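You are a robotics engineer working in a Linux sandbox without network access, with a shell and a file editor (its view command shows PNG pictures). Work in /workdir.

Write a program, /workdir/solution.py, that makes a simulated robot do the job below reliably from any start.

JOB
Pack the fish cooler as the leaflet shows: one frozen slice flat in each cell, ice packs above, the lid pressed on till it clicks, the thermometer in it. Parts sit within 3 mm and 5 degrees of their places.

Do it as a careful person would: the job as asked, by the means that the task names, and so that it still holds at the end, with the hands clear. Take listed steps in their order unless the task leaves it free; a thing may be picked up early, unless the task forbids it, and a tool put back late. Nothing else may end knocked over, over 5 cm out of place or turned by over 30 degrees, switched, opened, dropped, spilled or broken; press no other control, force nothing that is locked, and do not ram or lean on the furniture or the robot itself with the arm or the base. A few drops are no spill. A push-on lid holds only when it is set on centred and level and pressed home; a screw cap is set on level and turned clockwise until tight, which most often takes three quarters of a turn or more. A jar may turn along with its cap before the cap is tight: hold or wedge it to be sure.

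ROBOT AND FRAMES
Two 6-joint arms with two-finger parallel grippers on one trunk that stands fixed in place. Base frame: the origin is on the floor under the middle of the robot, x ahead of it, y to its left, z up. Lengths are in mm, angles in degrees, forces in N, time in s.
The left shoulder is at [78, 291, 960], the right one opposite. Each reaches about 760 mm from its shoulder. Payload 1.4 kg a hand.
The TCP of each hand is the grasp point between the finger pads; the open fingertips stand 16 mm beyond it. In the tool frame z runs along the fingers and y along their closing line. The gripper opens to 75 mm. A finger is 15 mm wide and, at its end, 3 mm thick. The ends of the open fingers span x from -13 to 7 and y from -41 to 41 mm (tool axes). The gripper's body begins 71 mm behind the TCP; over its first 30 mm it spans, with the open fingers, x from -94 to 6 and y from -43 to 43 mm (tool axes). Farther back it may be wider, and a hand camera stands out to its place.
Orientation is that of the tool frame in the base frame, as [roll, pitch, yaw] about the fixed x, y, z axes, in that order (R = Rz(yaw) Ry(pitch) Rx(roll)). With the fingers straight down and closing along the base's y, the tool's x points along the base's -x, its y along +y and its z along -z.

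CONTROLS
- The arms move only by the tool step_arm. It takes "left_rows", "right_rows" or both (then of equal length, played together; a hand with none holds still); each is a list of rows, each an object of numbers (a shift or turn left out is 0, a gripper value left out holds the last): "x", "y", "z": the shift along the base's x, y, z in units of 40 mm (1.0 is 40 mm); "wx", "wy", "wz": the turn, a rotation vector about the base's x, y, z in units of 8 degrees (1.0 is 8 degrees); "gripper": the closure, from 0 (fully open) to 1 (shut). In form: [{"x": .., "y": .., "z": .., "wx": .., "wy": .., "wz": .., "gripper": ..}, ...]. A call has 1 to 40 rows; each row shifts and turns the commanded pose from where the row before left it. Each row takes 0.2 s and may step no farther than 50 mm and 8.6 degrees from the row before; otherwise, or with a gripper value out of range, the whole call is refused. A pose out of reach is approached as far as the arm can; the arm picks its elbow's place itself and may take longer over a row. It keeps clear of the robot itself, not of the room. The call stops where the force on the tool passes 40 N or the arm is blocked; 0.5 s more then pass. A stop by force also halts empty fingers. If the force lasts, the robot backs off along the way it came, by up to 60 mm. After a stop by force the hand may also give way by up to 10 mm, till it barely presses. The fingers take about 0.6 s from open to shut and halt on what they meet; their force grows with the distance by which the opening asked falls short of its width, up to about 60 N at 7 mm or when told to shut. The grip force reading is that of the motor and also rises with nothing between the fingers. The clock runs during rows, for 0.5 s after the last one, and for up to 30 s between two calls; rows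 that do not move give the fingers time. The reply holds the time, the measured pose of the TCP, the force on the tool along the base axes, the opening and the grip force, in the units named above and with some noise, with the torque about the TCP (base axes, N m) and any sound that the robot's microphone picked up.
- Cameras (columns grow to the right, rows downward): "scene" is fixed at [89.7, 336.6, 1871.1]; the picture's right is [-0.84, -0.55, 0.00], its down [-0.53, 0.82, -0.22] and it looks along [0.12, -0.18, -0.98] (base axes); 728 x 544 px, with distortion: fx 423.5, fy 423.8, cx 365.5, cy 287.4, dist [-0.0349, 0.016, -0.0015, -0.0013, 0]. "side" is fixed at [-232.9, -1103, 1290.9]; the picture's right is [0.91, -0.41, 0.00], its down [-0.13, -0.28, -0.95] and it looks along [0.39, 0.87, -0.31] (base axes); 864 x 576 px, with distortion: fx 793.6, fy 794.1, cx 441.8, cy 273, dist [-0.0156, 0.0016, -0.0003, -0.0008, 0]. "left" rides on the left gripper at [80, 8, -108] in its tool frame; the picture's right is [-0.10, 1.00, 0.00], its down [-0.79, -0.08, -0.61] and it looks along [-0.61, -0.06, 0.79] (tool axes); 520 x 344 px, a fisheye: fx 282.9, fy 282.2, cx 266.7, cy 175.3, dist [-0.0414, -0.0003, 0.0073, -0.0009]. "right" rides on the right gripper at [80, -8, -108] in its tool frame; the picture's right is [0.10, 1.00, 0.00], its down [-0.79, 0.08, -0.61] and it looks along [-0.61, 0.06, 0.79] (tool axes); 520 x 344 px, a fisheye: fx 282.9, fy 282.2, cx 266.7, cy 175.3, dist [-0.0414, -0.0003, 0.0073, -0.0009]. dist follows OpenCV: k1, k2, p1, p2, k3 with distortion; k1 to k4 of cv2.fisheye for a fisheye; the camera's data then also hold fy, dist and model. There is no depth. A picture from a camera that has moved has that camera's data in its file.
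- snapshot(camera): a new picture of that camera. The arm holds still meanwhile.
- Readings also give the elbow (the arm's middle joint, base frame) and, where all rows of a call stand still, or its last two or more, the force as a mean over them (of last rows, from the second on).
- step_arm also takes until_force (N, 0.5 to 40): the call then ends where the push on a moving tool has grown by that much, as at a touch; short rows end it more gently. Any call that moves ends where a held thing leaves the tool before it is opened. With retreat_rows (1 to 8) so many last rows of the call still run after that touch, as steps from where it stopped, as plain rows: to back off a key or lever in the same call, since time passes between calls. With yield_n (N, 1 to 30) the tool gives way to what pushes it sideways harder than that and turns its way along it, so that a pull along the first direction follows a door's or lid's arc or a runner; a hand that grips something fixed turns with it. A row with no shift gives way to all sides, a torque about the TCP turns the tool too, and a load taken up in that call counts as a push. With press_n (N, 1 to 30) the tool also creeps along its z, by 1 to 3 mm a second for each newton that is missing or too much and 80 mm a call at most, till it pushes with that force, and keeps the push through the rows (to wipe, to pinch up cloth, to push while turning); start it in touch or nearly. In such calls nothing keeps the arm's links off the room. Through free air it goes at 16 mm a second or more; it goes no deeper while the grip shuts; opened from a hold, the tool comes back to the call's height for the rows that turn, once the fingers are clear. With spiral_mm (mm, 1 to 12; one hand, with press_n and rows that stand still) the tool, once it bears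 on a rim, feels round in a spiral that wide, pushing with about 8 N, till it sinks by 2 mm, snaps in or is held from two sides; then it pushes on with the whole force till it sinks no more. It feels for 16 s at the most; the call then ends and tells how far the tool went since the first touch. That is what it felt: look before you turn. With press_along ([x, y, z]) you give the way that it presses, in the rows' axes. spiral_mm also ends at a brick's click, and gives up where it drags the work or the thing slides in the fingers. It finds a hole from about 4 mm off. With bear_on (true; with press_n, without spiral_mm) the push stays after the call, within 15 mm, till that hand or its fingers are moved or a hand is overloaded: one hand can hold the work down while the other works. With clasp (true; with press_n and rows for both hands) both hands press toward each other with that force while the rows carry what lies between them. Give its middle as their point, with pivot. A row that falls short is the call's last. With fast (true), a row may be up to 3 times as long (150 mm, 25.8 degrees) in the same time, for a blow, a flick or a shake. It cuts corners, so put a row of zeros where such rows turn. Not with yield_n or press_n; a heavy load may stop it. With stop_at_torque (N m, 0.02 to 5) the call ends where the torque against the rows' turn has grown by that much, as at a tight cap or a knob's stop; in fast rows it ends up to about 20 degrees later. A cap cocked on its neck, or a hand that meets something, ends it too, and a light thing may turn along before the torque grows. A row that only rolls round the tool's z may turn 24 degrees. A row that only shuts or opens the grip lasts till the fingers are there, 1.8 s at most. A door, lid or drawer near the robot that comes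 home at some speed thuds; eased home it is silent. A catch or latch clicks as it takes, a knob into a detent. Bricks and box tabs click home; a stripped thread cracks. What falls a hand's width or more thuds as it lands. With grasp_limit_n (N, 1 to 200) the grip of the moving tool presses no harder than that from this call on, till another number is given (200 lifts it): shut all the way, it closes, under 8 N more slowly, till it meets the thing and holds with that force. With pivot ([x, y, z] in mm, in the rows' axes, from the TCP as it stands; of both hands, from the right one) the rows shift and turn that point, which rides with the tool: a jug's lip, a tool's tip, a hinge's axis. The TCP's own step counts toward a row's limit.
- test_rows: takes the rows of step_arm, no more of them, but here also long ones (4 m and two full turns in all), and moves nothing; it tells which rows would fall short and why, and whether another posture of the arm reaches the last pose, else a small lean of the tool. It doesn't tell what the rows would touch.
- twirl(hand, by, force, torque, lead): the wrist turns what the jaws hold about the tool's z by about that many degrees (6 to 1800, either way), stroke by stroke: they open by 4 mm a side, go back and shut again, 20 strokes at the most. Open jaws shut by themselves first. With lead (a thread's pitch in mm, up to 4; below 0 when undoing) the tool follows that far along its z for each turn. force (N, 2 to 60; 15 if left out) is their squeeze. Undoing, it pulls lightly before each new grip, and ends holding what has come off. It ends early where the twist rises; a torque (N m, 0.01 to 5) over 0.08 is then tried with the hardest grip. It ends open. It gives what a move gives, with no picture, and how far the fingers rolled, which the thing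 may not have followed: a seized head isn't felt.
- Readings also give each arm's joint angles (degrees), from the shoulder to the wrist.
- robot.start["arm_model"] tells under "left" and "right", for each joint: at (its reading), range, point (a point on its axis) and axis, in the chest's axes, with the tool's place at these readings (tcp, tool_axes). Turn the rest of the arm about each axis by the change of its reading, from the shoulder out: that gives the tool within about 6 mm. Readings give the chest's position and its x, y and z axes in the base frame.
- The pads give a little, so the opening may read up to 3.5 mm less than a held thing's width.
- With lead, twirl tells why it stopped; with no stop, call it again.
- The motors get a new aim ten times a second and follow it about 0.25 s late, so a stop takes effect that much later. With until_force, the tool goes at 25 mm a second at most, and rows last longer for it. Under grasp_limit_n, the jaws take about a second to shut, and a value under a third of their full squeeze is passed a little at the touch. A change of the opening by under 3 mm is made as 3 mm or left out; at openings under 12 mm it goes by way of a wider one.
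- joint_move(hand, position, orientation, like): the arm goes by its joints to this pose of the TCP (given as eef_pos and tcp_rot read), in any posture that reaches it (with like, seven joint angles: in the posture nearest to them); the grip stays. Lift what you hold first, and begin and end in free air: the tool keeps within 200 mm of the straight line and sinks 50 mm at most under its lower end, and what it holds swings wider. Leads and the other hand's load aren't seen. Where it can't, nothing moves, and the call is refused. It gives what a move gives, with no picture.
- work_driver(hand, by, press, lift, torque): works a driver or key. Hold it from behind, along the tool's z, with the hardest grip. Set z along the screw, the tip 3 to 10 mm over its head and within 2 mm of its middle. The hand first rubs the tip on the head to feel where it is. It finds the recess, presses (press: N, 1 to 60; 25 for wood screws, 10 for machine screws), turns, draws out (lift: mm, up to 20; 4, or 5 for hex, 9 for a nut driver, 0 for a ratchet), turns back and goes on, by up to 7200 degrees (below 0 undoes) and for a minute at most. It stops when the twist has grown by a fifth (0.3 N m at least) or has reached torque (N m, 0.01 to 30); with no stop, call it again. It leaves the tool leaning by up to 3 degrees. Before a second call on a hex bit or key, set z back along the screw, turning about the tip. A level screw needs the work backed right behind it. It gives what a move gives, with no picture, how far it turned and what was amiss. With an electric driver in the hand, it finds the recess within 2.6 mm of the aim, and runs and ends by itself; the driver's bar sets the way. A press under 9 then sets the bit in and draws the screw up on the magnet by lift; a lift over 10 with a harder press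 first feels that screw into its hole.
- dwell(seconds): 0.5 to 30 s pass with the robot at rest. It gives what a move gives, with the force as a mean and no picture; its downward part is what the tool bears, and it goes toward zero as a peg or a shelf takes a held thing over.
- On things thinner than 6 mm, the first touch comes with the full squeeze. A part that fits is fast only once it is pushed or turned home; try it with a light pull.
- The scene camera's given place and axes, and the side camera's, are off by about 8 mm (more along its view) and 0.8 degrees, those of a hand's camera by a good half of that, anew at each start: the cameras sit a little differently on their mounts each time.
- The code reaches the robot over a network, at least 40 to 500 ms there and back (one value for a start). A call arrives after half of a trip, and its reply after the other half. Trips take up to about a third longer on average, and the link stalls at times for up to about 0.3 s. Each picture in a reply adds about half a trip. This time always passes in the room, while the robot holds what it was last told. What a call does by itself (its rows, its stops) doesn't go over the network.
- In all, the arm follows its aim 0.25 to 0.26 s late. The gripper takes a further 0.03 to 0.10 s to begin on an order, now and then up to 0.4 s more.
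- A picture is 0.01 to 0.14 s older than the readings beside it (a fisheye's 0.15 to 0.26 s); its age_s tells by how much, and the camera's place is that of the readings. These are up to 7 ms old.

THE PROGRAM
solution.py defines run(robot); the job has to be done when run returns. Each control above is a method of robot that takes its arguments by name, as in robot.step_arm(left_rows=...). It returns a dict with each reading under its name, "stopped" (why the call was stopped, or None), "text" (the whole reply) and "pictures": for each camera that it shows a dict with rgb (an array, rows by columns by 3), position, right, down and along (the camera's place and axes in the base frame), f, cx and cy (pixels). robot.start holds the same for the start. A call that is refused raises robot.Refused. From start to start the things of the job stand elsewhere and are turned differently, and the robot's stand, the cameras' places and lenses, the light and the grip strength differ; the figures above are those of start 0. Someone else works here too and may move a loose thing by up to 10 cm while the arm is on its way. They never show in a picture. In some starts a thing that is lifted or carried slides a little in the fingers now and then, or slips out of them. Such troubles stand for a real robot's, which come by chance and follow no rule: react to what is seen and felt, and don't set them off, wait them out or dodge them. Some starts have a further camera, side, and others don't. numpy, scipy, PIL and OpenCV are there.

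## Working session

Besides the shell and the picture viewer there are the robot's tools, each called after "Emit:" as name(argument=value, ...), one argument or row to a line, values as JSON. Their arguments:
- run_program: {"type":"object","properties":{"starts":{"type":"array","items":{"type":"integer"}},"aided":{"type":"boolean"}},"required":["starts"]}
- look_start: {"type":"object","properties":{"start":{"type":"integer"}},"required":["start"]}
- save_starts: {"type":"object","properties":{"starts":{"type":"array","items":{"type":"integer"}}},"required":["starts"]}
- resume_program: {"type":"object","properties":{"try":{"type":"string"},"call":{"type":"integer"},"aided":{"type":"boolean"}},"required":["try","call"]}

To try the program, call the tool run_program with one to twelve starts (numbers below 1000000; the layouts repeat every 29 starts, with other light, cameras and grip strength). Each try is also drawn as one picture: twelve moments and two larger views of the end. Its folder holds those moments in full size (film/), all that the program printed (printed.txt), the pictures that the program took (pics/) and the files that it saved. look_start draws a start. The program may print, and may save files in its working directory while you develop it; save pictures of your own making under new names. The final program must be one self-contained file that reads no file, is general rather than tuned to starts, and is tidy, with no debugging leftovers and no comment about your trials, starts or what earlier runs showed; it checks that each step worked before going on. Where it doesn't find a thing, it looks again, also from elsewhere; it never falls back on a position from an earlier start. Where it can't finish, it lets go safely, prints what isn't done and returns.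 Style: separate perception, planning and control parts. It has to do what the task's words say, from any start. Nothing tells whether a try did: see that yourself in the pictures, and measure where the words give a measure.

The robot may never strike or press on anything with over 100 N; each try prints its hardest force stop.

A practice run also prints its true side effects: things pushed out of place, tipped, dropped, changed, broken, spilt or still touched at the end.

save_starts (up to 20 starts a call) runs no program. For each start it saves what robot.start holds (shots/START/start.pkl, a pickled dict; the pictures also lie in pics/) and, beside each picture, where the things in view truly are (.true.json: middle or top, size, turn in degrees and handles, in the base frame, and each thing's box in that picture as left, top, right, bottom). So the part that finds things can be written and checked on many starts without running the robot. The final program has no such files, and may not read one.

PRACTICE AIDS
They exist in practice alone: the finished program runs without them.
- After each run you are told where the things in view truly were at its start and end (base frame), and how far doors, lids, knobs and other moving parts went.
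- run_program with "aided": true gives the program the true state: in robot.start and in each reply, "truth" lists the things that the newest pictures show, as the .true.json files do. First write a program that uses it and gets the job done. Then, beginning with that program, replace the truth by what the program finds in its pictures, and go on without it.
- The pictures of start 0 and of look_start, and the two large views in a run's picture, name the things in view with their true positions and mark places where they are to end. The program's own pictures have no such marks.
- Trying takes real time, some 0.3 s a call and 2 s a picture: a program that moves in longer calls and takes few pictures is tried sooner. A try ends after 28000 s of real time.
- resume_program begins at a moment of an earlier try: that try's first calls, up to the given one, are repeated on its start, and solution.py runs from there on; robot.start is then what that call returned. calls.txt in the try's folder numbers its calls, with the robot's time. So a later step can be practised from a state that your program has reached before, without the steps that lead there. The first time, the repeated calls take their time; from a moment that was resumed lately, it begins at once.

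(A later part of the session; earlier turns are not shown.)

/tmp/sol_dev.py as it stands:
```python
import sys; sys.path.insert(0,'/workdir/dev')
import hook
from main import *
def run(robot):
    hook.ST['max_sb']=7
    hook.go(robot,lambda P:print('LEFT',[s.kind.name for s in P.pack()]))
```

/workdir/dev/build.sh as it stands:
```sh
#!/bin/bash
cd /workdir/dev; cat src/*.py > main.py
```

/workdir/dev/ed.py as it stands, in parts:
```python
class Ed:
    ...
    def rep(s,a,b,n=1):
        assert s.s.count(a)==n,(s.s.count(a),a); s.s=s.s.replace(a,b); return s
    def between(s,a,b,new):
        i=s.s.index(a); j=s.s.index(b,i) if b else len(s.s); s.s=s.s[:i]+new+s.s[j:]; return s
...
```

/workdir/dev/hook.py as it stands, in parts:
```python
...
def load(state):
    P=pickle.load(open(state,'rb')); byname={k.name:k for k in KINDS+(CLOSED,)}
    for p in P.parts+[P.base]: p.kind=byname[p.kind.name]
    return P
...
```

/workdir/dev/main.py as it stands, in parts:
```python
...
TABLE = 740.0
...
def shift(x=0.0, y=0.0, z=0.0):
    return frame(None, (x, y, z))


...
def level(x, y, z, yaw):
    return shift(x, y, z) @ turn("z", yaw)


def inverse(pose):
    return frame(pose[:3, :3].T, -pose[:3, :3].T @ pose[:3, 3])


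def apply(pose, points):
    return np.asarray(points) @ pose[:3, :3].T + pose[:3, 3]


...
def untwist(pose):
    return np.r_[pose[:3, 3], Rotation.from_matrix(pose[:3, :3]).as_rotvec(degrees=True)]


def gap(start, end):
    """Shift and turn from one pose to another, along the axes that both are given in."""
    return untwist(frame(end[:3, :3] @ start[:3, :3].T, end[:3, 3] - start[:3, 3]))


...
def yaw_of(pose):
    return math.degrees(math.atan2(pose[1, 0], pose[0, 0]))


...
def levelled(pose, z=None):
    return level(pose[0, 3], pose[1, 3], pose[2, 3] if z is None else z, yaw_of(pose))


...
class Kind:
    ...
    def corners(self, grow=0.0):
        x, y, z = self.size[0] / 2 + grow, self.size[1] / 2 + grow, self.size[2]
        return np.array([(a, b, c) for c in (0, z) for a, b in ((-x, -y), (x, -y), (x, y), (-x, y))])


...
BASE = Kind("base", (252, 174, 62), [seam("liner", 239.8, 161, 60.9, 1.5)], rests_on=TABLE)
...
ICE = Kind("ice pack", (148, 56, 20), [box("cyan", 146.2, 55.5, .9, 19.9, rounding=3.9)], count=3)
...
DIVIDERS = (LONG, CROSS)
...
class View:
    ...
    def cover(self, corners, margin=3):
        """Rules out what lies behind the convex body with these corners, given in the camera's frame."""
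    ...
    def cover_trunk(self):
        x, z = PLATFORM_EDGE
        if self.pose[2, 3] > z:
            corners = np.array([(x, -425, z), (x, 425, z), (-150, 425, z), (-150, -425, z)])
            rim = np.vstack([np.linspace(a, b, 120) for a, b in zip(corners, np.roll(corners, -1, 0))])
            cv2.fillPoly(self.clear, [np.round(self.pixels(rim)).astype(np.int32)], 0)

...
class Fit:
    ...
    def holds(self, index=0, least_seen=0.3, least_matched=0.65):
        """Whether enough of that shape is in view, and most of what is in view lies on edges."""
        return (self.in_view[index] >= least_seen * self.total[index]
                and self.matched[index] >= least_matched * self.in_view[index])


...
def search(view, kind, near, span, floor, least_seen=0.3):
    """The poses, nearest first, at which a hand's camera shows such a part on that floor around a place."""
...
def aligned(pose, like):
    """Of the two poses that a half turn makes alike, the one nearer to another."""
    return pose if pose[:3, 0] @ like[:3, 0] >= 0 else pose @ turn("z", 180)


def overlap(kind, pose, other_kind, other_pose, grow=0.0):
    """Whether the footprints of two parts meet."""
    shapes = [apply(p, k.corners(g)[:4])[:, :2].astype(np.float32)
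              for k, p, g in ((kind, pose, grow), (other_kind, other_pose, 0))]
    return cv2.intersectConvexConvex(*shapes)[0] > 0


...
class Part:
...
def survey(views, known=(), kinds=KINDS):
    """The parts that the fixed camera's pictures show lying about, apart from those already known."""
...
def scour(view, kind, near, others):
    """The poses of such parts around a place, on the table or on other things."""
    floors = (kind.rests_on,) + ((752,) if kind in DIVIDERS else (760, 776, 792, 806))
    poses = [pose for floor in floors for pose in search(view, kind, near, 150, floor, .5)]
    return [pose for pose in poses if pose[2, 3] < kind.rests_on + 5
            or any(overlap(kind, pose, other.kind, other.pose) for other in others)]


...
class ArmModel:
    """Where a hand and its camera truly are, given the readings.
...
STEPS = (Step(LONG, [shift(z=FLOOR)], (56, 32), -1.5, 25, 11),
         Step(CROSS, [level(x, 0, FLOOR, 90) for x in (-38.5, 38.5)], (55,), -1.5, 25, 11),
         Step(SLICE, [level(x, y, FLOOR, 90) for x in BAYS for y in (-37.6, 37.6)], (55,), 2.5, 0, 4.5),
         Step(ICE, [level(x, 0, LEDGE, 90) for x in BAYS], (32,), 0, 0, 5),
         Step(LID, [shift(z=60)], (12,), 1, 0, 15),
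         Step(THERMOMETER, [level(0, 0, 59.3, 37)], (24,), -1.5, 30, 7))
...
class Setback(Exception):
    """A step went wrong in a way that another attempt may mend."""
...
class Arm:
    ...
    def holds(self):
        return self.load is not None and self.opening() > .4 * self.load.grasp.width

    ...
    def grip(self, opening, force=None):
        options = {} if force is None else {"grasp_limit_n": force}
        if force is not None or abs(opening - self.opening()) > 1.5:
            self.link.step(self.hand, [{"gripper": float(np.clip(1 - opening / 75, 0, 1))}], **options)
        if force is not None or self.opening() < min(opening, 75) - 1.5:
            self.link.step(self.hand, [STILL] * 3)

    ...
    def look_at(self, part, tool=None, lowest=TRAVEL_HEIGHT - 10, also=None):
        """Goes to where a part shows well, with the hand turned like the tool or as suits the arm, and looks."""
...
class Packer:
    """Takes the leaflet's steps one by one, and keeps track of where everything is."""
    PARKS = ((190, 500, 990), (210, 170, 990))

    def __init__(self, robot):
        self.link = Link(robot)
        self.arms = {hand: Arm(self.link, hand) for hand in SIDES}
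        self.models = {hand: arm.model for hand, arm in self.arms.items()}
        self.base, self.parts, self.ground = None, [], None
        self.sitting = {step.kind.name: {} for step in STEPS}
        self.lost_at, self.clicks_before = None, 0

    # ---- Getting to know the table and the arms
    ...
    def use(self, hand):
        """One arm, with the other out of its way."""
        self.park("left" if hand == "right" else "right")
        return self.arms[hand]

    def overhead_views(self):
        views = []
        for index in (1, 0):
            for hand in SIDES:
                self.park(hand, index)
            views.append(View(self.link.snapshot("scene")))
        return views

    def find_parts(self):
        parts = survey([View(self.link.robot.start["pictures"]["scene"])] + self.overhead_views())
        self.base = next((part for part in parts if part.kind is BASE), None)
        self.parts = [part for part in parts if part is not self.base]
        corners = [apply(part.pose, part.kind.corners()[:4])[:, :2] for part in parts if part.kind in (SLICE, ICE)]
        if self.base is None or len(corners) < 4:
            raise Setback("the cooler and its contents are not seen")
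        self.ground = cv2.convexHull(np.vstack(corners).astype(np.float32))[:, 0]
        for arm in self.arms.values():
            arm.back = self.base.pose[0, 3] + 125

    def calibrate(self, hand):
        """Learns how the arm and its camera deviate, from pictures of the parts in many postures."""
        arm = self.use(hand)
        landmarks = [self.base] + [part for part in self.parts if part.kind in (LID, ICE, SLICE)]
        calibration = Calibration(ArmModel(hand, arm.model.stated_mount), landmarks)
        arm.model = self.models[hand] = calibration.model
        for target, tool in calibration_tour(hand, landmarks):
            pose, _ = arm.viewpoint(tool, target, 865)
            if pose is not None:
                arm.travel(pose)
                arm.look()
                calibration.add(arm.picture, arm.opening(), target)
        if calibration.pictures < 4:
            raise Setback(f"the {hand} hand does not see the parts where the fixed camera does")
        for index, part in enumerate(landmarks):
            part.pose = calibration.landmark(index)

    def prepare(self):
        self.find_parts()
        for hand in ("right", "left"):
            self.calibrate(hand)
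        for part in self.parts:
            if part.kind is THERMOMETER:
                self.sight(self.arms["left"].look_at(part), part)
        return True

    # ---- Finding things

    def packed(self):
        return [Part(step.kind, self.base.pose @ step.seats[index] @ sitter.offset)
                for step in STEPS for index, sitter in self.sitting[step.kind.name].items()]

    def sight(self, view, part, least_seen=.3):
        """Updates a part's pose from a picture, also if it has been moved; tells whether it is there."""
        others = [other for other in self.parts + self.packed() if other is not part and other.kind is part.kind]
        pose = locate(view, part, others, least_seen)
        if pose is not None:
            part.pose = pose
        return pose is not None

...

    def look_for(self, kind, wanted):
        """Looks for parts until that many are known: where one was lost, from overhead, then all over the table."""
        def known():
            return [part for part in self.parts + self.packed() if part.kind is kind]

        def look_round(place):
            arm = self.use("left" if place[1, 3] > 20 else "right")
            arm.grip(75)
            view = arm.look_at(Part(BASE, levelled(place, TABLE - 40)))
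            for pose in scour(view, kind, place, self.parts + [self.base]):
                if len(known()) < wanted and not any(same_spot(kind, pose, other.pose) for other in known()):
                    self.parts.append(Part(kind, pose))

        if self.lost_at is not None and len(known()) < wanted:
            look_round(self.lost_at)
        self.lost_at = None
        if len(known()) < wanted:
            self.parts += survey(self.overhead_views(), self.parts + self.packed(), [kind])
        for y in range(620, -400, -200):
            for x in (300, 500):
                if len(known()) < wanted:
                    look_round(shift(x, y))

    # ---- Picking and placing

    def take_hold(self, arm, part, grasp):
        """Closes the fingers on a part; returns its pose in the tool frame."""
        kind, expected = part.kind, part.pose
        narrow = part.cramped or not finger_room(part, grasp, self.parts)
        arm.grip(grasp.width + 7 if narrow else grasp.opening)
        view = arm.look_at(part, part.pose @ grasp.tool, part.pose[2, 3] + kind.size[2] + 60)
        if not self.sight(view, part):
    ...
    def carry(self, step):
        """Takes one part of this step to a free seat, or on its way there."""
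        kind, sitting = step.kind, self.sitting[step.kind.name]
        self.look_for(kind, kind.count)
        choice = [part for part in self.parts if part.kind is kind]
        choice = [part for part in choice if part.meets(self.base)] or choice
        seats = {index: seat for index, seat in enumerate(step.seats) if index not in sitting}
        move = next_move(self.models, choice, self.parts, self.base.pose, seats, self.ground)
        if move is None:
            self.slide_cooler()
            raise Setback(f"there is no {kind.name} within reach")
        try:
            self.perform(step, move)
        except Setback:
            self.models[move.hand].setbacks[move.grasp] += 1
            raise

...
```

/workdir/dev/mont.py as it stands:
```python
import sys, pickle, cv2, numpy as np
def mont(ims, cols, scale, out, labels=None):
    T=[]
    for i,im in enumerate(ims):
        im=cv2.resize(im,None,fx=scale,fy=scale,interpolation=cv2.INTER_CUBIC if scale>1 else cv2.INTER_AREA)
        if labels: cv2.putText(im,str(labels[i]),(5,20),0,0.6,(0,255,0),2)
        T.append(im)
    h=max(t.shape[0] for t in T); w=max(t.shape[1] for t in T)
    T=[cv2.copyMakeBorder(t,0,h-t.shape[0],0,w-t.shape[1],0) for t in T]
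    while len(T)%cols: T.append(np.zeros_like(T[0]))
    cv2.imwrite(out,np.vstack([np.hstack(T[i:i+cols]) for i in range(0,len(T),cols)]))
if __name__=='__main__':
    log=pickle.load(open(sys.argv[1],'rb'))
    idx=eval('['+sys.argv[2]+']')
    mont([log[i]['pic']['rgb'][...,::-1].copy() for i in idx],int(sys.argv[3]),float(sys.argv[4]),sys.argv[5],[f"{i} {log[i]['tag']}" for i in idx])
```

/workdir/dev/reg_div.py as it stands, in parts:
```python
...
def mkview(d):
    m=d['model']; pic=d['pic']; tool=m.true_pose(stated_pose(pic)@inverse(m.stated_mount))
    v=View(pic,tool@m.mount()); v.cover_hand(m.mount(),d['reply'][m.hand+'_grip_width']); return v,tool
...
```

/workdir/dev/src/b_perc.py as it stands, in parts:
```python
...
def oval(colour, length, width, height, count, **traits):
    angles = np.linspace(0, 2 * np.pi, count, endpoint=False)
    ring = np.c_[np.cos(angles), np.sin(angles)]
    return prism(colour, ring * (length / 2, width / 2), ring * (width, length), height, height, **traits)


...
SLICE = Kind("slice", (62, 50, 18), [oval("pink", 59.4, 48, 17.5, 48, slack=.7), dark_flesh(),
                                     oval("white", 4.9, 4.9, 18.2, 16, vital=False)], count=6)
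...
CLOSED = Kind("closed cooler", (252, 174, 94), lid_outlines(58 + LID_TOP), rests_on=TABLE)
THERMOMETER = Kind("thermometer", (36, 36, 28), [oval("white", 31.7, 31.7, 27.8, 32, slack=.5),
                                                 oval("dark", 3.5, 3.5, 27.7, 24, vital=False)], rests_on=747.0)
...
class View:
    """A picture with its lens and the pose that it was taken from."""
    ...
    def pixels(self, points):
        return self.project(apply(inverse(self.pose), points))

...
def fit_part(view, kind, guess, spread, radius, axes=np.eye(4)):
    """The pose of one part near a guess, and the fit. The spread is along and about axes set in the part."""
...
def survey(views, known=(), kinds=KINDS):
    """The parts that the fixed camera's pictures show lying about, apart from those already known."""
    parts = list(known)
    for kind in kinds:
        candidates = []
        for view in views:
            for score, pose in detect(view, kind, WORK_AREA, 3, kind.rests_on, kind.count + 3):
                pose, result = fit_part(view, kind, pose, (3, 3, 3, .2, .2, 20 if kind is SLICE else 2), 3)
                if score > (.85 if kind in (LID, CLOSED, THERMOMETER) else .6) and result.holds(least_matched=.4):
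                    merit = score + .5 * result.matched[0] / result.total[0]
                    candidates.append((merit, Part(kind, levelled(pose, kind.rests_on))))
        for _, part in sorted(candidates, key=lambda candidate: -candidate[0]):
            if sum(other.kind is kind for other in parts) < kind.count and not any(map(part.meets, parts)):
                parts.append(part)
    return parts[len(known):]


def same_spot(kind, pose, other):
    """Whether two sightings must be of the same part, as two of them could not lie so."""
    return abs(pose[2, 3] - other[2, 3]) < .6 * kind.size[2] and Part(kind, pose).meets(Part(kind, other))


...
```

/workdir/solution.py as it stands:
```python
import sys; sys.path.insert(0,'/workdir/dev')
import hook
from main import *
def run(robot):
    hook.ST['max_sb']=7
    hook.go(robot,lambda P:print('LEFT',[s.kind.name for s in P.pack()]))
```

View /workdir/v/a.png

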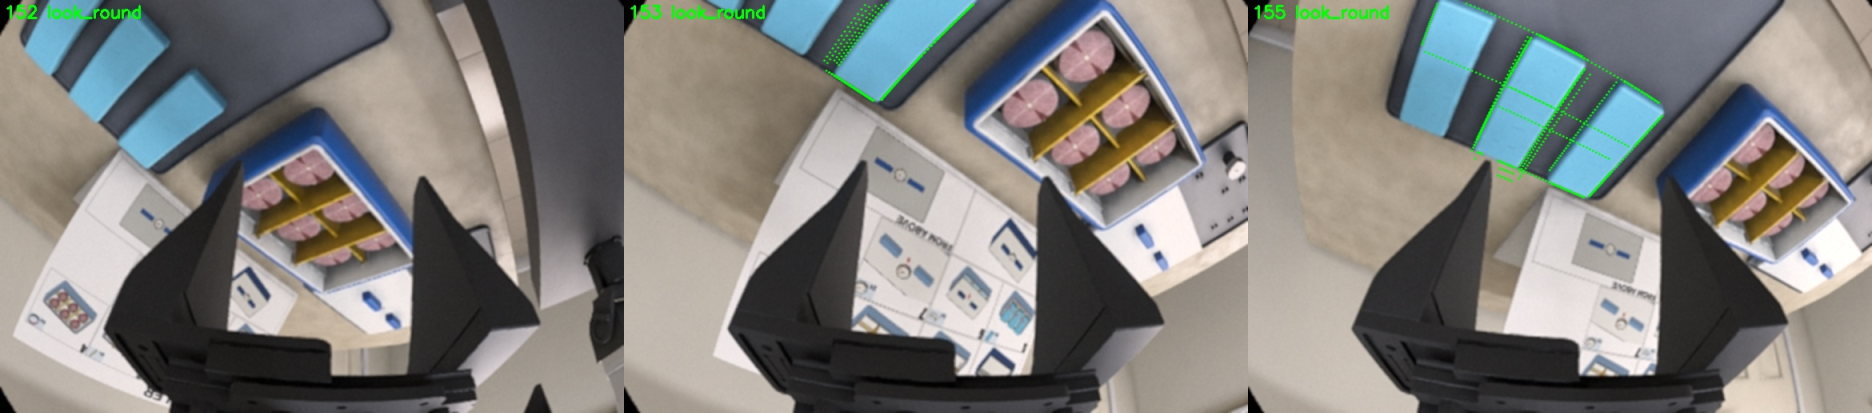

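```bash
cd /workdir/dev; python3 - <<'EOF'
from ed import *
with Ed(B) as e:
    e.between('def refit(view, kind, guess','def along_needle','''def fitter(kind):
    return fit_divider if kind in DIVIDERS else fit_part


def refit(view, kind, guess, spread, radius, **demands):
    """The pose of a part near a guess, or None where the picture does not bear it out."""
    pose, result = fitter(kind)(view, kind, guess, spread, radius)
    return pose if result.holds(**demands) and result.surprise < 7 else None


''')
    e.between('def scour(view','def held_pose','''def scour(view, kind, near, others):
    """The poses of such parts around a place, on the table or on other things.

    Each one is ruled out of the view in turn, the best fit first, so that it cannot be seen twice.
    """
    def support(pose):
        return fitter(kind)(view, kind, pose, (.1,) * 6, 2)[1]

    floors = (kind.rests_on,) + ((752,) if kind in DIVIDERS else (760, 776, 792, 806))
    poses = [pose for floor in floors for pose in search(view, kind, near, 150, floor, .5)
             if floor == kind.rests_on or any(overlap(kind, pose, other.kind, other.pose) for other in others)]
    for pose in sorted(poses, key=lambda pose: -support(pose).matched[0]):
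        if support(pose).holds(least_seen=.4, least_matched=.55):
            view.cover(apply(inverse(view.pose) @ pose, kind.corners()))
            yield pose


''')
EOF
./build.sh; grep -n "def along_needle\|def held_pose\|def refit\|def fitter" main.py; cat ed.py; cat > y5.py <<'EOF'
import sys,pickle,glob,re
from reg_div import *
run='../runs/025_start73'
for n in (152,153,155):
    d=pickle.load(open(f'{run}/raw/{n:03d}.pkl','rb')); v,tool=mkview(d); v.cover_trunk()
    print(n,[np.r_[p[:3,3],yaw_of(p)] for p in scour(v,ICE,shift(480,-190),[Part(ICE,level(436,-147,744,91))])])
# base with an uncalibrated arm
for run in sorted(glob.glob('../runs/02[45]_start*')):
    N=[int(m[1]) for l in open(run+'/log.txt') for m in [re.search(r'PIC (\d+) left calibrate',l)] if m]
    out=[]
    for n in N[:4]:
        d=pickle.load(open(f'{run}/raw/{n:03d}.pkl','rb')); d['model']=ArmModel('left',d['model'].stated_mount); v,tool=mkview(d); v.cover_trunk()
        f=survey([v],kinds=[BASE]); out.append(str(gap(d['base'],aligned(f[0].pose,d['base']))[[0,1,5]]) if f else '-')
    print(run[8:],*out)
EOF
timeout 550 python3 y5.py | cut -c1-200 | head -30
```

```text
537:def fitter(kind):
541:def refit(view, kind, guess, spread, radius, **demands):
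547:def along_needle(view, pose):
651:def held_pose(view, kind, tool, guess):
class Ed:
    def __init__(s,p): s.p=p; s.s=open(p).read()
    def rep(s,a,b,n=1):
        assert s.s.count(a)==n,(s.s.count(a),a); s.s=s.s.replace(a,b); return s
    def between(s,a,b,new):
        i=s.s.index(a); j=s.s.index(b,i) if b else len(s.s); s.s=s.s[:i]+new+s.s[j:]; return s
    def __enter__(s): return s
    def __exit__(s,t,*a):
        if t is None: open(s.p,'w').write(s.s)
A,B,C,D,E='src/a_head.py','src/b_perc.py','src/c_kin.py','src/d_plan.py','src/e_ctrl.py'
152 [array([ 480.9, -191.4,  743.2,    0.7]), array([480.2, -99.4, 743.7,   0.8]), array([ 481.4, -283.3,  743.3,    0.7])]
153 [array([ 477.8, -103.4,  743.9,    0.4])]
155 [array([ 478.7, -103.4,  742.7,    0.5]), array([ 479.8, -195.3,  742.5,    0.5]), array([ 480.9, -287.2,  742.2,    0.5])]
024_start21 [-37.3   2.3  -1.6] - - [-195.9   -9.4   -1.7]
024_start31 [ 136.1 -254.2   55.6] - - [ 168.5 -271.8   49.3]
024_start35 - [-26.7 -18.8  -2.7] - -
024_start38 [3.9 1.3 0.3] [-4.4 -7.4  2.8] [  6.1 -12.4   2.4] [ 2.6 -0.1  2. ]
024_start42 - - [19.8 18.  -2.5] [12.8 12.1 -1.2]
025_start62 [-4.4 -3.2 -3.3] [13.2 -4.3 -2.8] [-6.2 -4.8 -2.7] [-3.9  6.3 -3. ]
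025_start65 - - [-20.1   4.3  -1.8] -
025_start66 [ 13.1 -23.4  -1.1] - [  0.1 -17.8  -1.3] [ 16.2 -13.1  -0.9]
025_start68 [ 35.2 -24.8  -5.3] - [ 33.5 -15.5  -4.3] [ 19.3 -11.3  -4.2]
025_start69 [-10.4 -12.4   2.9] [ -5.1 -14.5   2.8] [-6.4 -8.7  2.1] [ 0.1 -9.7  3.5]
025_start70 [  9.6 -11.4  -0. ] [ 17.3 -17.    0.6] [ 15.6 -10.3   0.1] [ 11.2 -10.    1.9]
025_start72 [-35.4  13.7  -1.2] [-44.7   8.   -2.4] [-22.2  11.4   0.4] [-33.1   8.7   0.4]
025_start73 [-30.8  40.   -8.9] - [-11.3  41.5  -5.1] [-23.8  32.5  -6.2]
```

```bash
cd /workdir/dev; python3 - <<'EOF'
from ed import *
with Ed(E) as e:
    e.rep('''    PARKS = ((190, 500, 990), (210, 170, 990))
''','''    PARKS = ((190, 500, 990), (210, 170, 990))
    SWEEP = [shift(x, y) for y in range(620, -400, -200) for x in (300, 500)]
''')
    e.between('    def find_parts(self):','    def calibrate(self','''    def glance(self, place):
        """A wide view of the table around a place, from the nearer hand."""
        arm = self.use("left" if place[1, 3] > 20 else "right")
        arm.grip(75)
        return arm.look_at(Part(BASE, levelled(place, TABLE - 40)))

    def find_parts(self):
        """Finds enough of the parts to steer by: from overhead, and failing that from the hands."""
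        def enough():
            count = Counter(part.kind for part in parts)
            return count[BASE] and count[SLICE] + count[ICE] >= 4

        parts = survey([View(self.link.robot.start["pictures"]["scene"])] + self.overhead_views())
        if not enough():
            parts += survey([self.glance(place) for place in self.SWEEP], parts)
        if not enough():
            raise Setback("the cooler and its contents are not seen")
        self.base = next(part for part in parts if part.kind is BASE)
        self.parts = [part for part in parts if part is not self.base]
        for arm in self.arms.values():
            arm.back = self.base.pose[0, 3] + 125

''')
    e.rep('''            self.calibrate(hand)
        for part in self.parts:
            if part.kind is THERMOMETER:
                self.sight(self.arms["left"].look_at(part), part)
        return True
''','''            self.calibrate(hand)
        for step in STEPS:
            self.look_for(step.kind)
        for part in self.parts:
            if part.kind is THERMOMETER:
                self.sight(self.use("left").look_at(part), part)
        corners = [apply(part.pose, part.kind.corners()[:4]) for part in self.parts if part.kind in (SLICE, ICE)]
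        self.ground = cv2.convexHull(np.vstack(corners)[:, :2].astype(np.float32))[:, 0]
        return True
''')
    e.between('    def look_for(self','    # ---- Picking and placing','''    def look_for(self, kind):
        """Looks for missing parts of a kind: where one was lost, from overhead, then all over the table."""
        def missing():
            return sum(part.kind is kind for part in self.parts + self.packed()) < kind.count

        def look_round(place):
            for pose in scour(self.glance(place), kind, place, self.parts + [self.base]):
                if not any(same_spot(kind, pose, part.pose) for part in self.packed() if part.kind is kind):
                    self.parts = [part for part in self.parts
                                  if not (part.kind is kind and same_spot(kind, pose, part.pose))]
                    self.parts += [Part(kind, pose)] if missing() else []

        if self.lost_at is not None and missing():
            look_round(self.lost_at)
        self.lost_at = None
        if missing():
            self.parts += survey(self.overhead_views(), self.parts + self.packed(), [kind])
        for place in self.SWEEP:
            if missing():
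                look_round(place)

''')
    e.rep('self.look_for(kind, kind.count)','self.look_for(kind)')
with Ed(B) as e:
    e.rep('''"""The parts that the fixed camera's pictures show lying about, apart from those already known."""''','''"""The parts that some wide pictures show lying about, apart from those already known."""''')
EOF
./build.sh; python3 -c "import main"; cp /tmp/sol_dev.py ../solution.py
```

```text
(no output)
```

Emit:
run_program(
  starts=[65,69,70,73],
  aided=true,
)

```text
start 65: the program ran to its end; ended at 1079 s after 841 calls; force stops 0; side effects: none; picture: runs/029_start65/film.png
truly, at the start (base frame, mm): blue cooler base middle [466.0, 123.0, 771.0], turned -80.0 degrees; long divider middle [377.0, 430.0, 756.0], turned -90.0 degrees; cross divider middle [338.0, 475.0, 765.0], turned -90.0 degrees; cross divider middle [298.0, 475.0, 765.0], turned -90.0 degrees; frozen fish slice middle [307.0, -93.0, 753.0], turned -85.0 degrees; frozen fish slice middle [289.0, -189.0, 753.0], turned 178.0 degrees; frozen fish slice middle [298.0, -277.0, 753.0], turned -90.0 degrees; frozen fish slice middle [390.0, -97.0, 753.0], turned -102.0 degrees; frozen fish slice middle [386.0, -189.0, 753.0], turned -88.0 degrees; frozen fish slice middle [382.0, -280.0, 753.0], turned 83.0 degrees; ice pack middle [520.0, -103.0, 754.0], turned -93.0 degrees; ice pack middle [516.0, -195.0, 754.0], turned -93.0 degrees; ice pack middle [511.0, -287.0, 754.0], turned -93.0 degrees; round thermometer middle [317.0, 340.0, 761.0], turned -90.0 degrees; white cooler lid middle [505.0, 429.0, 762.0], turned -90.0 degrees; right fish tray middle [429.0, -191.0, 745.0], turned -93.0 degrees
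truly, at the end (base frame, mm): blue cooler base middle [464.0, 124.0, 771.0], turned -81.0 degrees; long divider middle [464.0, 125.0, 764.0], turned 99.0 degrees; cross divider middle [470.0, 87.0, 773.0], turned -170.0 degrees; cross divider middle [457.0, 163.0, 773.0], turned -170.0 degrees; frozen fish slice middle [501.0, 131.0, 761.0], turned -81.0 degrees; frozen fish slice middle [413.0, 193.0, 761.0], turned -79.0 degrees; frozen fish slice middle [514.0, 56.0, 761.0], turned -81.0 degrees; frozen fish slice middle [488.0, 205.0, 761.0], turned -81.0 degrees; frozen fish slice middle [439.0, 45.0, 761.0], turned -81.0 degrees; frozen fish slice middle [426.0, 118.0, 761.0], turned 100.0 degrees; ice pack middle [453.0, 200.0, 786.0], turned -80.0 degrees; ice pack middle [463.0, 125.0, 786.0], turned -80.0 degrees; ice pack middle [476.0, 50.0, 786.0], turned -80.0 degrees; round thermometer middle [464.0, 125.0, 813.0], turned -82.0 degrees; white cooler lid middle [464.0, 124.0, 816.0], turned -80.0 degrees; left fish tray middle [437.0, 429.0, 752.0], turned -90.0 degrees
LEFT []

start 69: the program ran to its end; ended at 1404 s after 950 calls; force stops 0; side effects: none; picture: runs/029_start69/film.png
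truly, at the start (base frame, mm): blue cooler base middle [470.0, 226.0, 771.0], turned -92.0 degrees; long divider middle [370.0, 529.0, 756.0], turned -91.0 degrees; cross divider middle [331.0, 575.0, 765.0], turned -91.0 degrees; cross divider middle [291.0, 575.0, 765.0], turned -91.0 degrees; frozen fish slice middle [310.0, 21.0, 753.0], turned -83.0 degrees; frozen fish slice middle [308.0, -71.0, 753.0], turned -97.0 degrees; frozen fish slice middle [306.0, -163.0, 753.0], turned -88.0 degrees; frozen fish slice middle [393.0, 19.0, 753.0], turned -100.0 degrees; frozen fish slice middle [391.0, -73.0, 753.0], turned -86.0 degrees; frozen fish slice middle [390.0, -164.0, 753.0], turned 85.0 degrees; ice pack middle [523.0, 17.0, 754.0], turned -91.0 degrees; ice pack middle [521.0, -75.0, 754.0], turned -91.0 degrees; ice pack middle [520.0, -167.0, 754.0], turned -91.0 degrees; round thermometer middle [309.0, 440.0, 761.0], turned -91.0 degrees; white cooler lid middle [498.0, 527.0, 762.0], turned -91.0 degrees; left fish tray middle [430.0, 528.0, 752.0], turned -91.0 degrees
truly, at the end (base frame, mm): blue cooler base middle [471.0, 228.0, 771.0], turned -92.0 degrees; long divider middle [471.0, 227.0, 764.0], turned -92.0 degrees; cross divider middle [470.0, 189.0, 773.0], turned 178.0 degrees; cross divider middle [472.0, 266.0, 773.0], turned 178.0 degrees; frozen fish slice middle [512.0, 302.0, 761.0], turned -92.0 degrees; frozen fish slice middle [506.0, 150.0, 761.0], turned -92.0 degrees; frozen fish slice middle [432.0, 230.0, 761.0], turned -92.0 degrees; frozen fish slice middle [508.0, 226.0, 761.0], turned -93.0 degrees; frozen fish slice middle [429.0, 153.0, 761.0], turned -93.0 degrees; frozen fish slice middle [436.0, 306.0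, 761.0], turned 87.0 degrees; ice pack middle [469.0, 151.0, 786.0], turned -93.0 degrees; ice pack middle [471.0, 228.0, 786.0], turned -93.0 degrees; ice pack middle [475.0, 303.0, 786.0], turned -93.0 degrees; round thermometer middle [471.0, 228.0, 814.0], turned -92.0 degrees; white cooler lid middle [471.0, 228.0, 817.0], turned -93.0 degrees; left fish tray middle [430.0, 528.0, 752.0], turned -91.0 degrees
Setback: the slice is not under the hand.
Setback: the slice does not lie as expected.
Setback: the left hand was stopped (stopped in row 4 (left hand): the held thing left the tool; the commanded pose is now the measured one).
Setback: the thermometer is not under the hand.
LEFT []

start 70: the program ran to its end; ended at 1385 s after 959 calls; force stops 0; side effects: none; picture: runs/029_start70/film.png
truly, at the start (base frame, mm): blue cooler base middle [456.0, 222.0, 771.0], turned -87.0 degrees; long divider middle [361.0, 537.0, 756.0], turned -91.0 degrees; cross divider middle [322.0, 583.0, 765.0], turned -91.0 degrees; cross divider middle [282.0, 584.0, 765.0], turned -91.0 degrees; frozen fish slice middle [314.0, 3.0, 753.0], turned -83.0 degrees; frozen fish slice middle [312.0, -88.0, 753.0], turned -97.0 degrees; frozen fish slice middle [310.0, -180.0, 753.0], turned -88.0 degrees; frozen fish slice middle [397.0, 2.0, 753.0], turned -100.0 degrees; frozen fish slice middle [395.0, -90.0, 753.0], turned -86.0 degrees; frozen fish slice middle [410.0, -197.0, 753.0], turned 177.0 degrees; ice pack middle [528.0, -1.0, 754.0], turned -91.0 degrees; ice pack middle [526.0, -93.0, 754.0], turned -91.0 degrees; ice pack middle [524.0, -185.0, 754.0], turned -91.0 degrees; round thermometer middle [299.0, 448.0, 761.0], turned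 -91.0 degrees; white cooler lid middle [489.0, 535.0, 762.0], turned -91.0 degrees; left fish tray middle [421.0, 536.0, 752.0], turned -91.0 degrees
truly, at the end (base frame, mm): blue cooler base middle [457.0, 223.0, 771.0], turned -87.0 degrees; long divider middle [457.0, 223.0, 764.0], turned -87.0 degrees; cross divider middle [454.0, 262.0, 773.0], turned -177.0 degrees; cross divider middle [459.0, 184.0, 773.0], turned -177.0 degrees; frozen fish slice middle [498.0, 149.0, 761.0], turned -88.0 degrees; frozen fish slice middle [423.0, 144.0, 761.0], turned -87.0 degrees; frozen fish slice middle [489.0, 300.0, 761.0], turned -87.0 degrees; frozen fish slice middle [495.0, 226.0, 761.0], turned -88.0 degrees; frozen fish slice middle [419.0, 221.0, 761.0], turned -86.0 degrees; frozen fish slice middle [414.0, 297.0, 761.0], turned -86.0 degrees; ice pack middle [460.0, 146.0, 786.0], turned -87.0 degrees; ice pack middle [458.0, 223.0, 786.0], turned -87.0 degrees; ice pack middle [454.0, 300.0, 786.0], turned -86.0 degrees; round thermometer middle [456.0, 223.0, 813.0], turned -86.0 degrees; white cooler lid middle [457.0, 223.0, 816.0], turned -87.0 degrees; left fish tray middle [420.0, 536.0, 752.0], turned -91.0 degrees
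LEFT []

start 73: the program ran to its end; ended at 1349 s after 951 calls; force stops 0; side effects: none; picture: runs/029_start73/film.png
truly, at the start (base frame, mm): blue cooler base middle [407.0, 136.0, 771.0], turned -87.0 degrees; long divider middle [327.0, 437.0, 756.0], turned -92.0 degrees; cross divider middle [288.0, 483.0, 765.0], turned -92.0 degrees; cross divider middle [248.0, 484.0, 765.0], turned -92.0 degrees; frozen fish slice middle [266.0, -78.0, 753.0], turned -82.0 degrees; frozen fish slice middle [266.0, -170.0, 753.0], turned -96.0 degrees; frozen fish slice middle [266.0, -262.0, 753.0], turned -87.0 degrees; frozen fish slice middle [349.0, -78.0, 753.0], turned -99.0 degrees; frozen fish slice middle [349.0, -170.0, 753.0], turned -85.0 degrees; frozen fish slice middle [349.0, -262.0, 753.0], turned 86.0 degrees; ice pack middle [479.0, -78.0, 754.0], turned -90.0 degrees; ice pack middle [479.0, -170.0, 754.0], turned -90.0 degrees; ice pack middle [479.0, -262.0, 754.0], turned -90.0 degrees; round thermometer middle [264.0, 349.0, 761.0], turned -92.0 degrees; white cooler lid middle [455.0, 433.0, 762.0], turned -92.0 degrees; right fish tray middle [392.0, -170.0, 745.0], turned -90.0 degrees
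truly, at the end (base frame, mm): blue cooler base middle [409.0, 135.0, 771.0], turned -87.0 degrees; long divider middle [408.0, 135.0, 764.0], turned 93.0 degrees; cross divider middle [406.0, 173.0, 773.0], turned -177.0 degrees; cross divider middle [410.0, 97.0, 773.0], turned -177.0 degrees; frozen fish slice middle [367.0, 208.0, 761.0], turned -87.0 degrees; frozen fish slice middle [376.0, 57.0, 761.0], turned -87.0 degrees; frozen fish slice middle [443.0, 212.0, 761.0], turned -88.0 degrees; frozen fish slice middle [447.0, 137.0, 761.0], turned -87.0 degrees; frozen fish slice middle [451.0, 59.0, 761.0], turned -86.0 degrees; frozen fish slice middle [371.0, 132.0, 761.0], turned 93.0 degrees; ice pack middle [404.0, 212.0, 786.0], turned -87.0 degrees; ice pack middle [409.0, 134.0, 786.0], turned -88.0 degrees; ice pack middle [412.0, 59.0, 786.0], turned -87.0 degrees; round thermometer middle [408.0, 135.0, 813.0], turned -87.0 degrees; white cooler lid middle [409.0, 135.0, 816.0], turned -87.0 degrees; left fish tray middle [385.0, 435.0, 752.0], turned -92.0 degrees
Setback: the right hand was stopped (stopped in row 4 (right hand): the held thing left the tool; the commanded pose is now the measured one).
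Setback: the slice is not under the hand.
Setback: the slice does not lie as expected.
LEFT []
```

```bash
cd /workdir/dev; cat ev.py; ls ../runs/029_start69; grep -B7 -A3 "SETBACK the therm" ../runs/029_start69/log.txt | cut -c1-200;  grep -B5 -A6 "SETBACK the slice is not under" ../runs/029_start69/log.txt ../runs/029_start73/log.txt -h| cut -c1-160
```

```text
"""end check from numbers: lines 'name; bx by byaw; x y [yaw], ...' for the slices and ice packs"""
import sys,numpy as np
for l in sys.stdin:
    if not l.strip(): continue
    n,b,sl,ic=l.split(';'); bx,by,a=map(float,b.split()); a=np.radians(a); R=np.array([[np.cos(a),np.sin(a)],[-np.sin(a),np.cos(a)]])
    out=[]
    for txt,seats in ((sl,[(x,y) for x in(-76.7,0,76.7) for y in(-37.6,37.6)]),(ic,[(x,0) for x in(-76.7,0,76.7)])):
        P=(np.array(txt.split(),float).reshape(-1,2)-(bx,by))@R.T
        D=np.linalg.norm(P[:,None]-np.array(seats)[None],axis=2); out.append(' '.join('%.1f'%d for d in D.min(1))+(' DUP' if len(set(D.argmin(1)))<len(P) else ''))
    print(n,'slices',out[0],'| ice',out[1])
calls.txt
film
film.png
log.txt
main_copy.py
mot.pkl
o
pics
printed.txt
raw
solution.py
state_147.pkl
state_202.pkl
state_205.pkl
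state_246.pkl
state_284.pkl
state_310.pkl
state_350.pkl
state_398.pkl
state_429.pkl
state_440.pkl
state_442.pkl
state_45.pkl
state_473.pkl
state_503.pkl
state_535.pkl
state_576.pkl
state_605.pkl
state_635.pkl
state_640.pkl
state_696.pkl
state_720.pkl
state_766.pkl
state_798.pkl
state_846.pkl
state_851.pkl
state_883.pkl
state_903.pkl
state_910.pkl
state_92.pkl
state_946.pkl
state_95.pkl
[903/1336s] MOVE thermometer left tilt 8 cost 0.3 (312.0 443.9 747.0 y-54.0 l0.0) -> (0.0 0.0 59.3 y-143.0 l0.0) seat 0
[904/1337s]    grip 52 -> 51.6 0.1
[906/1340s] PIC 117 left take_hold
[906/1340s]    refit thermometer m32/32/32 s0.2 (312.5 443.7 747.3 y-53.0 l0.0) d[0.5 0.3 0.3 0.  0.  1. ]
[908/1344s]    settle 1 [ 0.2 -0.9  0.  -0.2 -0.1  0. ] lag 1.7 
[909/1344s] PIC 118 left take_hold
[909/1344s]    refit thermometer m18/32/32 s0.4 NONE
[909/1344s] SETBACK the thermometer is not under the hand
[910/1346s] STATE 910 thermometer
[910/1346s] MOVE thermometer left tilt 0 cost 0.8 (312.5 443.7 747.3 y-53.0 l0.0) -> (0.0 0.0 59.3 y-143.0 l0.0) seat 0
[910/1346s]    grip 52 -> 51.6 0.1
[436/664s] PIC 63 left take_hold
[436/664s]    refit slice m38/48/48 s0.5 (311.5 -161.7 744.6 y1.8 l0.0) d[-0.3 -1.   0.6 -0.   0.  -0.4]
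[438/667s]    settle 1 [ 0.9 -0.6  0.8 -0.2 -0.  -0. ] lag 0.7 
[439/667s] PIC 64 left take_hold
[439/667s]    refit slice m0/48/48 s0.0 NONE
[439/667s] SETBACK the slice is not under the hand
[440/670s] STATE 440 slice
[440/670s] MOVE slice left tilt -8 cost 18.0 (311.5 -161.7 744.6 y1.8 l0.0) -> (76.7 37.6 12.0 y90.0 l0.0) seat 5
[440/670s]    grip 66 -> 66.0 0.0
[442/672s] PIC 65 left take_hold
[442/672s]    refit slice m0/48/48 s0.0 NONE
[442/672s]    refit slice m43/48/48 s0.5 (328.8 -108.4 745.3 y-0.2 l0.0) d[ 1.3 -0.7  0.7  0.   0.  -0.2]
--
[625/940s] PIC 96 left take_hold
[625/940s]    refit slice m48/48/48 s0.9 (303.2 -104.6 744.7 y179.4 l0.0) d[-2.1  1.8  0.7 -0.  -0.  -0.6]
[627/942s]    settle 1 [-0.9 -0.1  1.  -0.   0.2 -0.1] lag 0.5 
[628/942s] PIC 97 left take_hold
[628/942s]    refit slice m0/48/48 s0.0 NONE
[628/942s] SETBACK the slice is not under the hand
[629/946s] STATE 629 slice
[629/946s] MOVE slice left tilt 15 cost 0.7 (303.2 -104.6 744.7 y179.4 l0.0) -> (76.7 -37.6 12.0 y90.0 l0.0) seat 4
[629/946s]    grip 66 -> 66.0 0.1
[631/947s] PIC 98 left take_hold
[631/947s]    refit slice m0/48/48 s0.0 NONE
[631/947s]    refit slice m48/48/48 s0.6 (284.0 -164.0 745.6 y178.2 l0.0) d[ 1.2 -0.6  0.9  0.  -0.  -1.8]
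```

```bash
cd /workdir/dev; cat > z6.py <<'EOF'
import sys,pickle
from reg_div import *
from mont import mont
ims=[]
for a in sys.argv[1:]:
    r,n=a.split(':'); d=pickle.load(open(f'../runs/{r}/raw/{int(n):03d}.pkl','rb')); v,tool=mkview(d)
    L=open(f'../runs/{r}/log.txt').read(); m=re.findall(r'MOVE thermometer.*?\((\S+) (\S+) (\S+) y(\S+) ',L)[-1]
    P=level(*map(float,m)); p,res=fit_part(v,THERMOMETER,P,(2.5,2.5,1.5,.3,.3,.1),7); print(a,res.matched,res.in_view,untwist(inverse(P)@p))
    c=v.pixels(apply(p,[(0,0,28)]))[0].astype(int); x0,y0=max(c[0]-60,0),max(c[1]-60,0)
    im=cv2.resize(d['pic']['rgb'][y0:y0+120,x0:x0+120,::-1],None,fx=5,fy=5,interpolation=cv2.INTER_CUBIC)
    for ol in THERMOMETER.outlines:
        for u in v.pixels(apply(p,ol.top)): cv2.circle(im,tuple(np.round((u-(x0,y0)+.5)*5-.5).astype(int)),2,(0,200,0),-1)
    ims.append(im)
mont(ims,3,1,'/workdir/v/a.png')
EOF
python3 z6.py 029_start69:117 029_start69:118 029_start69:120; for r in ../runs/02[459]_start*; do echo -n "$(basename $r) "; grep "refit thermometer" $r/log.txt | awk '{printf "%s ", $4}'; echo; done
```

```text
029_start69:117 [32.] [32.] [ 0.1 -0.1  0.2  0.   0.   0. ]
029_start69:118 [18.] [32.] [ 0.7  0.6  0.3  0.   0.  -2. ]
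029_start69:120 [29.] [32.] [ 1.   0.7  0.1  0.   0.  -1. ]
024_start21 m32/32/32 m28/32/32 m32/32/32 m32/32/32 
024_start31 m32/32/32 m32/32/32 m32/32/32 m32/32/32 
024_start35 m32/32/32 m32/32/32 m32/32/32 m32/32/32 
024_start38 m32/32/32 m32/32/32 m25/32/32 m32/32/32 
024_start42 m9/32/32 m32/32/32 m32/32/32 m32/32/32 m32/32/32 
025_start62 m32/32/32 m32/32/32 m32/32/32 m32/32/32 
025_start65 m32/32/32 
025_start66 m32/32/32 m32/32/32 m32/32/32 m32/32/32 
025_start68 m32/32/32 m32/32/32 m29/32/32 m32/32/32 
025_start69 m32/32/32 
025_start70 m32/32/32 
025_start72 m32/32/32 m32/32/32 m32/32/32 m32/32/32 
025_start73 m32/32/32 
029_start65 m32/32/32 m32/32/32 m32/32/32 m32/32/32 
029_start69 m32/32/32 m32/32/32 m18/32/32 m32/32/32 m29/32/32 m32/32/32 
029_start70 m32/32/32 m32/32/32 m31/32/32 m32/32/32 
029_start73 m32/32/32 m32/32/32 m32/32/32 m32/32/32 
```

View /workdir/v/a.png

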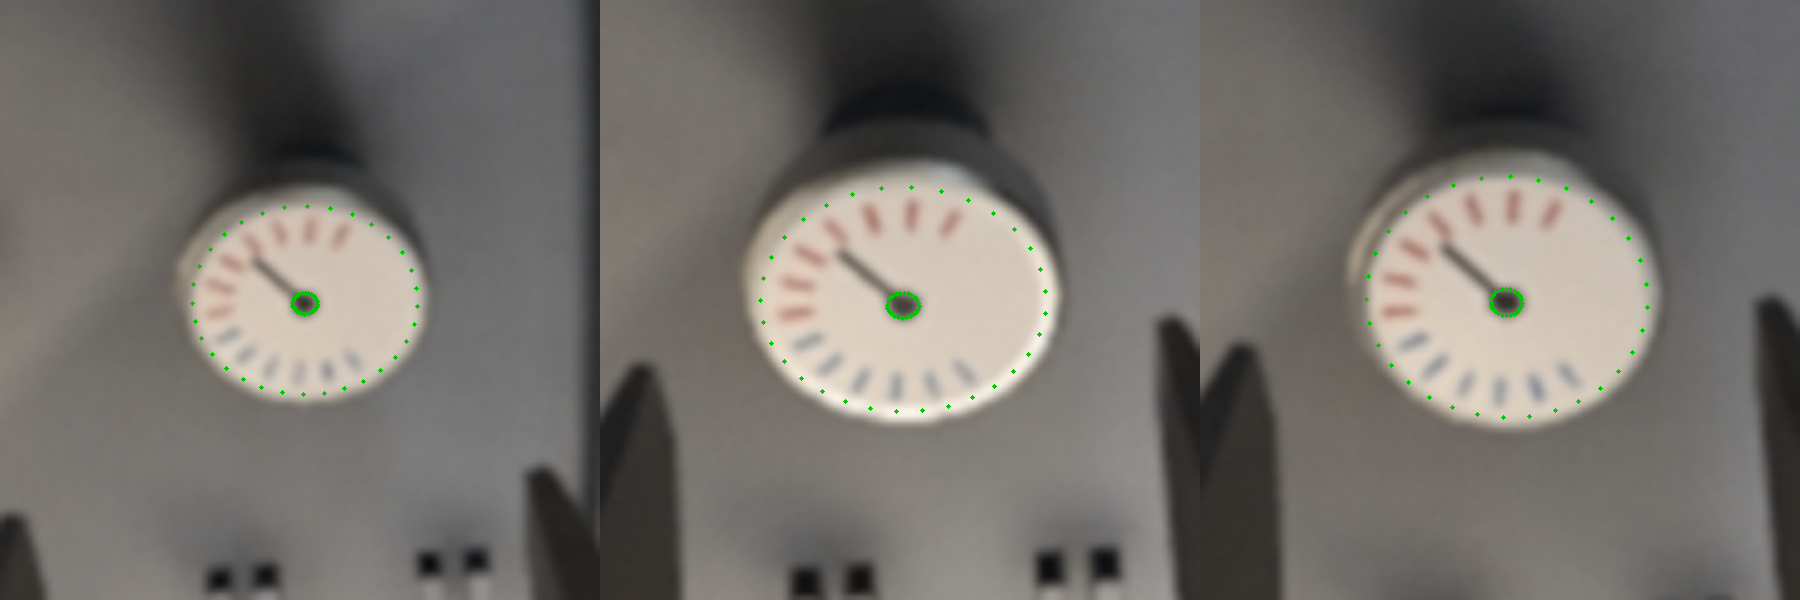

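```bash
cd /workdir/dev; python3 - <<'EOF'
from ed import *
with Ed(B) as e:
    e.rep('oval("white", 31.7, 31.7, 27.8, 32, slack=.5)','oval("white", 31.7, 31.7, 27.8, 32, slack=1)')
EOF
./build.sh; python3 z6.py 029_start69:117 029_start69:118 029_start69:120; python3 ev.py <<'EOF'
65; 464 124 -81; 501 131 413 193 514 56 488 205 439 45 426 118; 453 200 463 125 476 50
69; 471 228 -92; 512 302 506 150 432 230 508 226 429 153 436 306; 469 151 471 228 475 303
70; 457 223 -87; 498 149 423 144 489 300 495 226 419 221 414 297; 460 146 458 223 454 300
73; 409 135 -87; 367 208 376 57 443 212 447 137 451 59 371 132; 404 212 409 134 412 59
EOF
export OMP_NUM_THREADS=1 OPENBLAS_NUM_THREADS=1; timeout 560 python3 reg_survey.py runs | cut -c1-150 | grep -v "\[\]"
```

```text
029_start69:117 [32.] [32.] [ 0.2 -0.1  0.3  0.   0.   0. ]
029_start69:118 [19.] [32.] [ 0.7  0.6  0.4  0.   0.  -2. ]
029_start69:120 [29.] [32.] [ 1.   0.6  0.2  0.   0.  -1. ]
65 slices 1.1 2.1 2.1 1.3 2.6 0.9 | ice 1.0 1.4 1.8
69 slices 1.5 0.1 1.6 0.9 1.8 0.1 | ice 0.8 0.0 2.1
70 slices 0.8 0.6 2.2 1.1 0.5 1.6 | ice 1.1 1.0 1.1
73 slices 1.7 0.8 1.6 0.5 1.4 1.1 | ice 1.1 1.0 1.2
73 029_start73 ['FALSE ice  [ 436. -147.] d62', 'miss ice ', 'miss ice ', 'miss ice ']
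```

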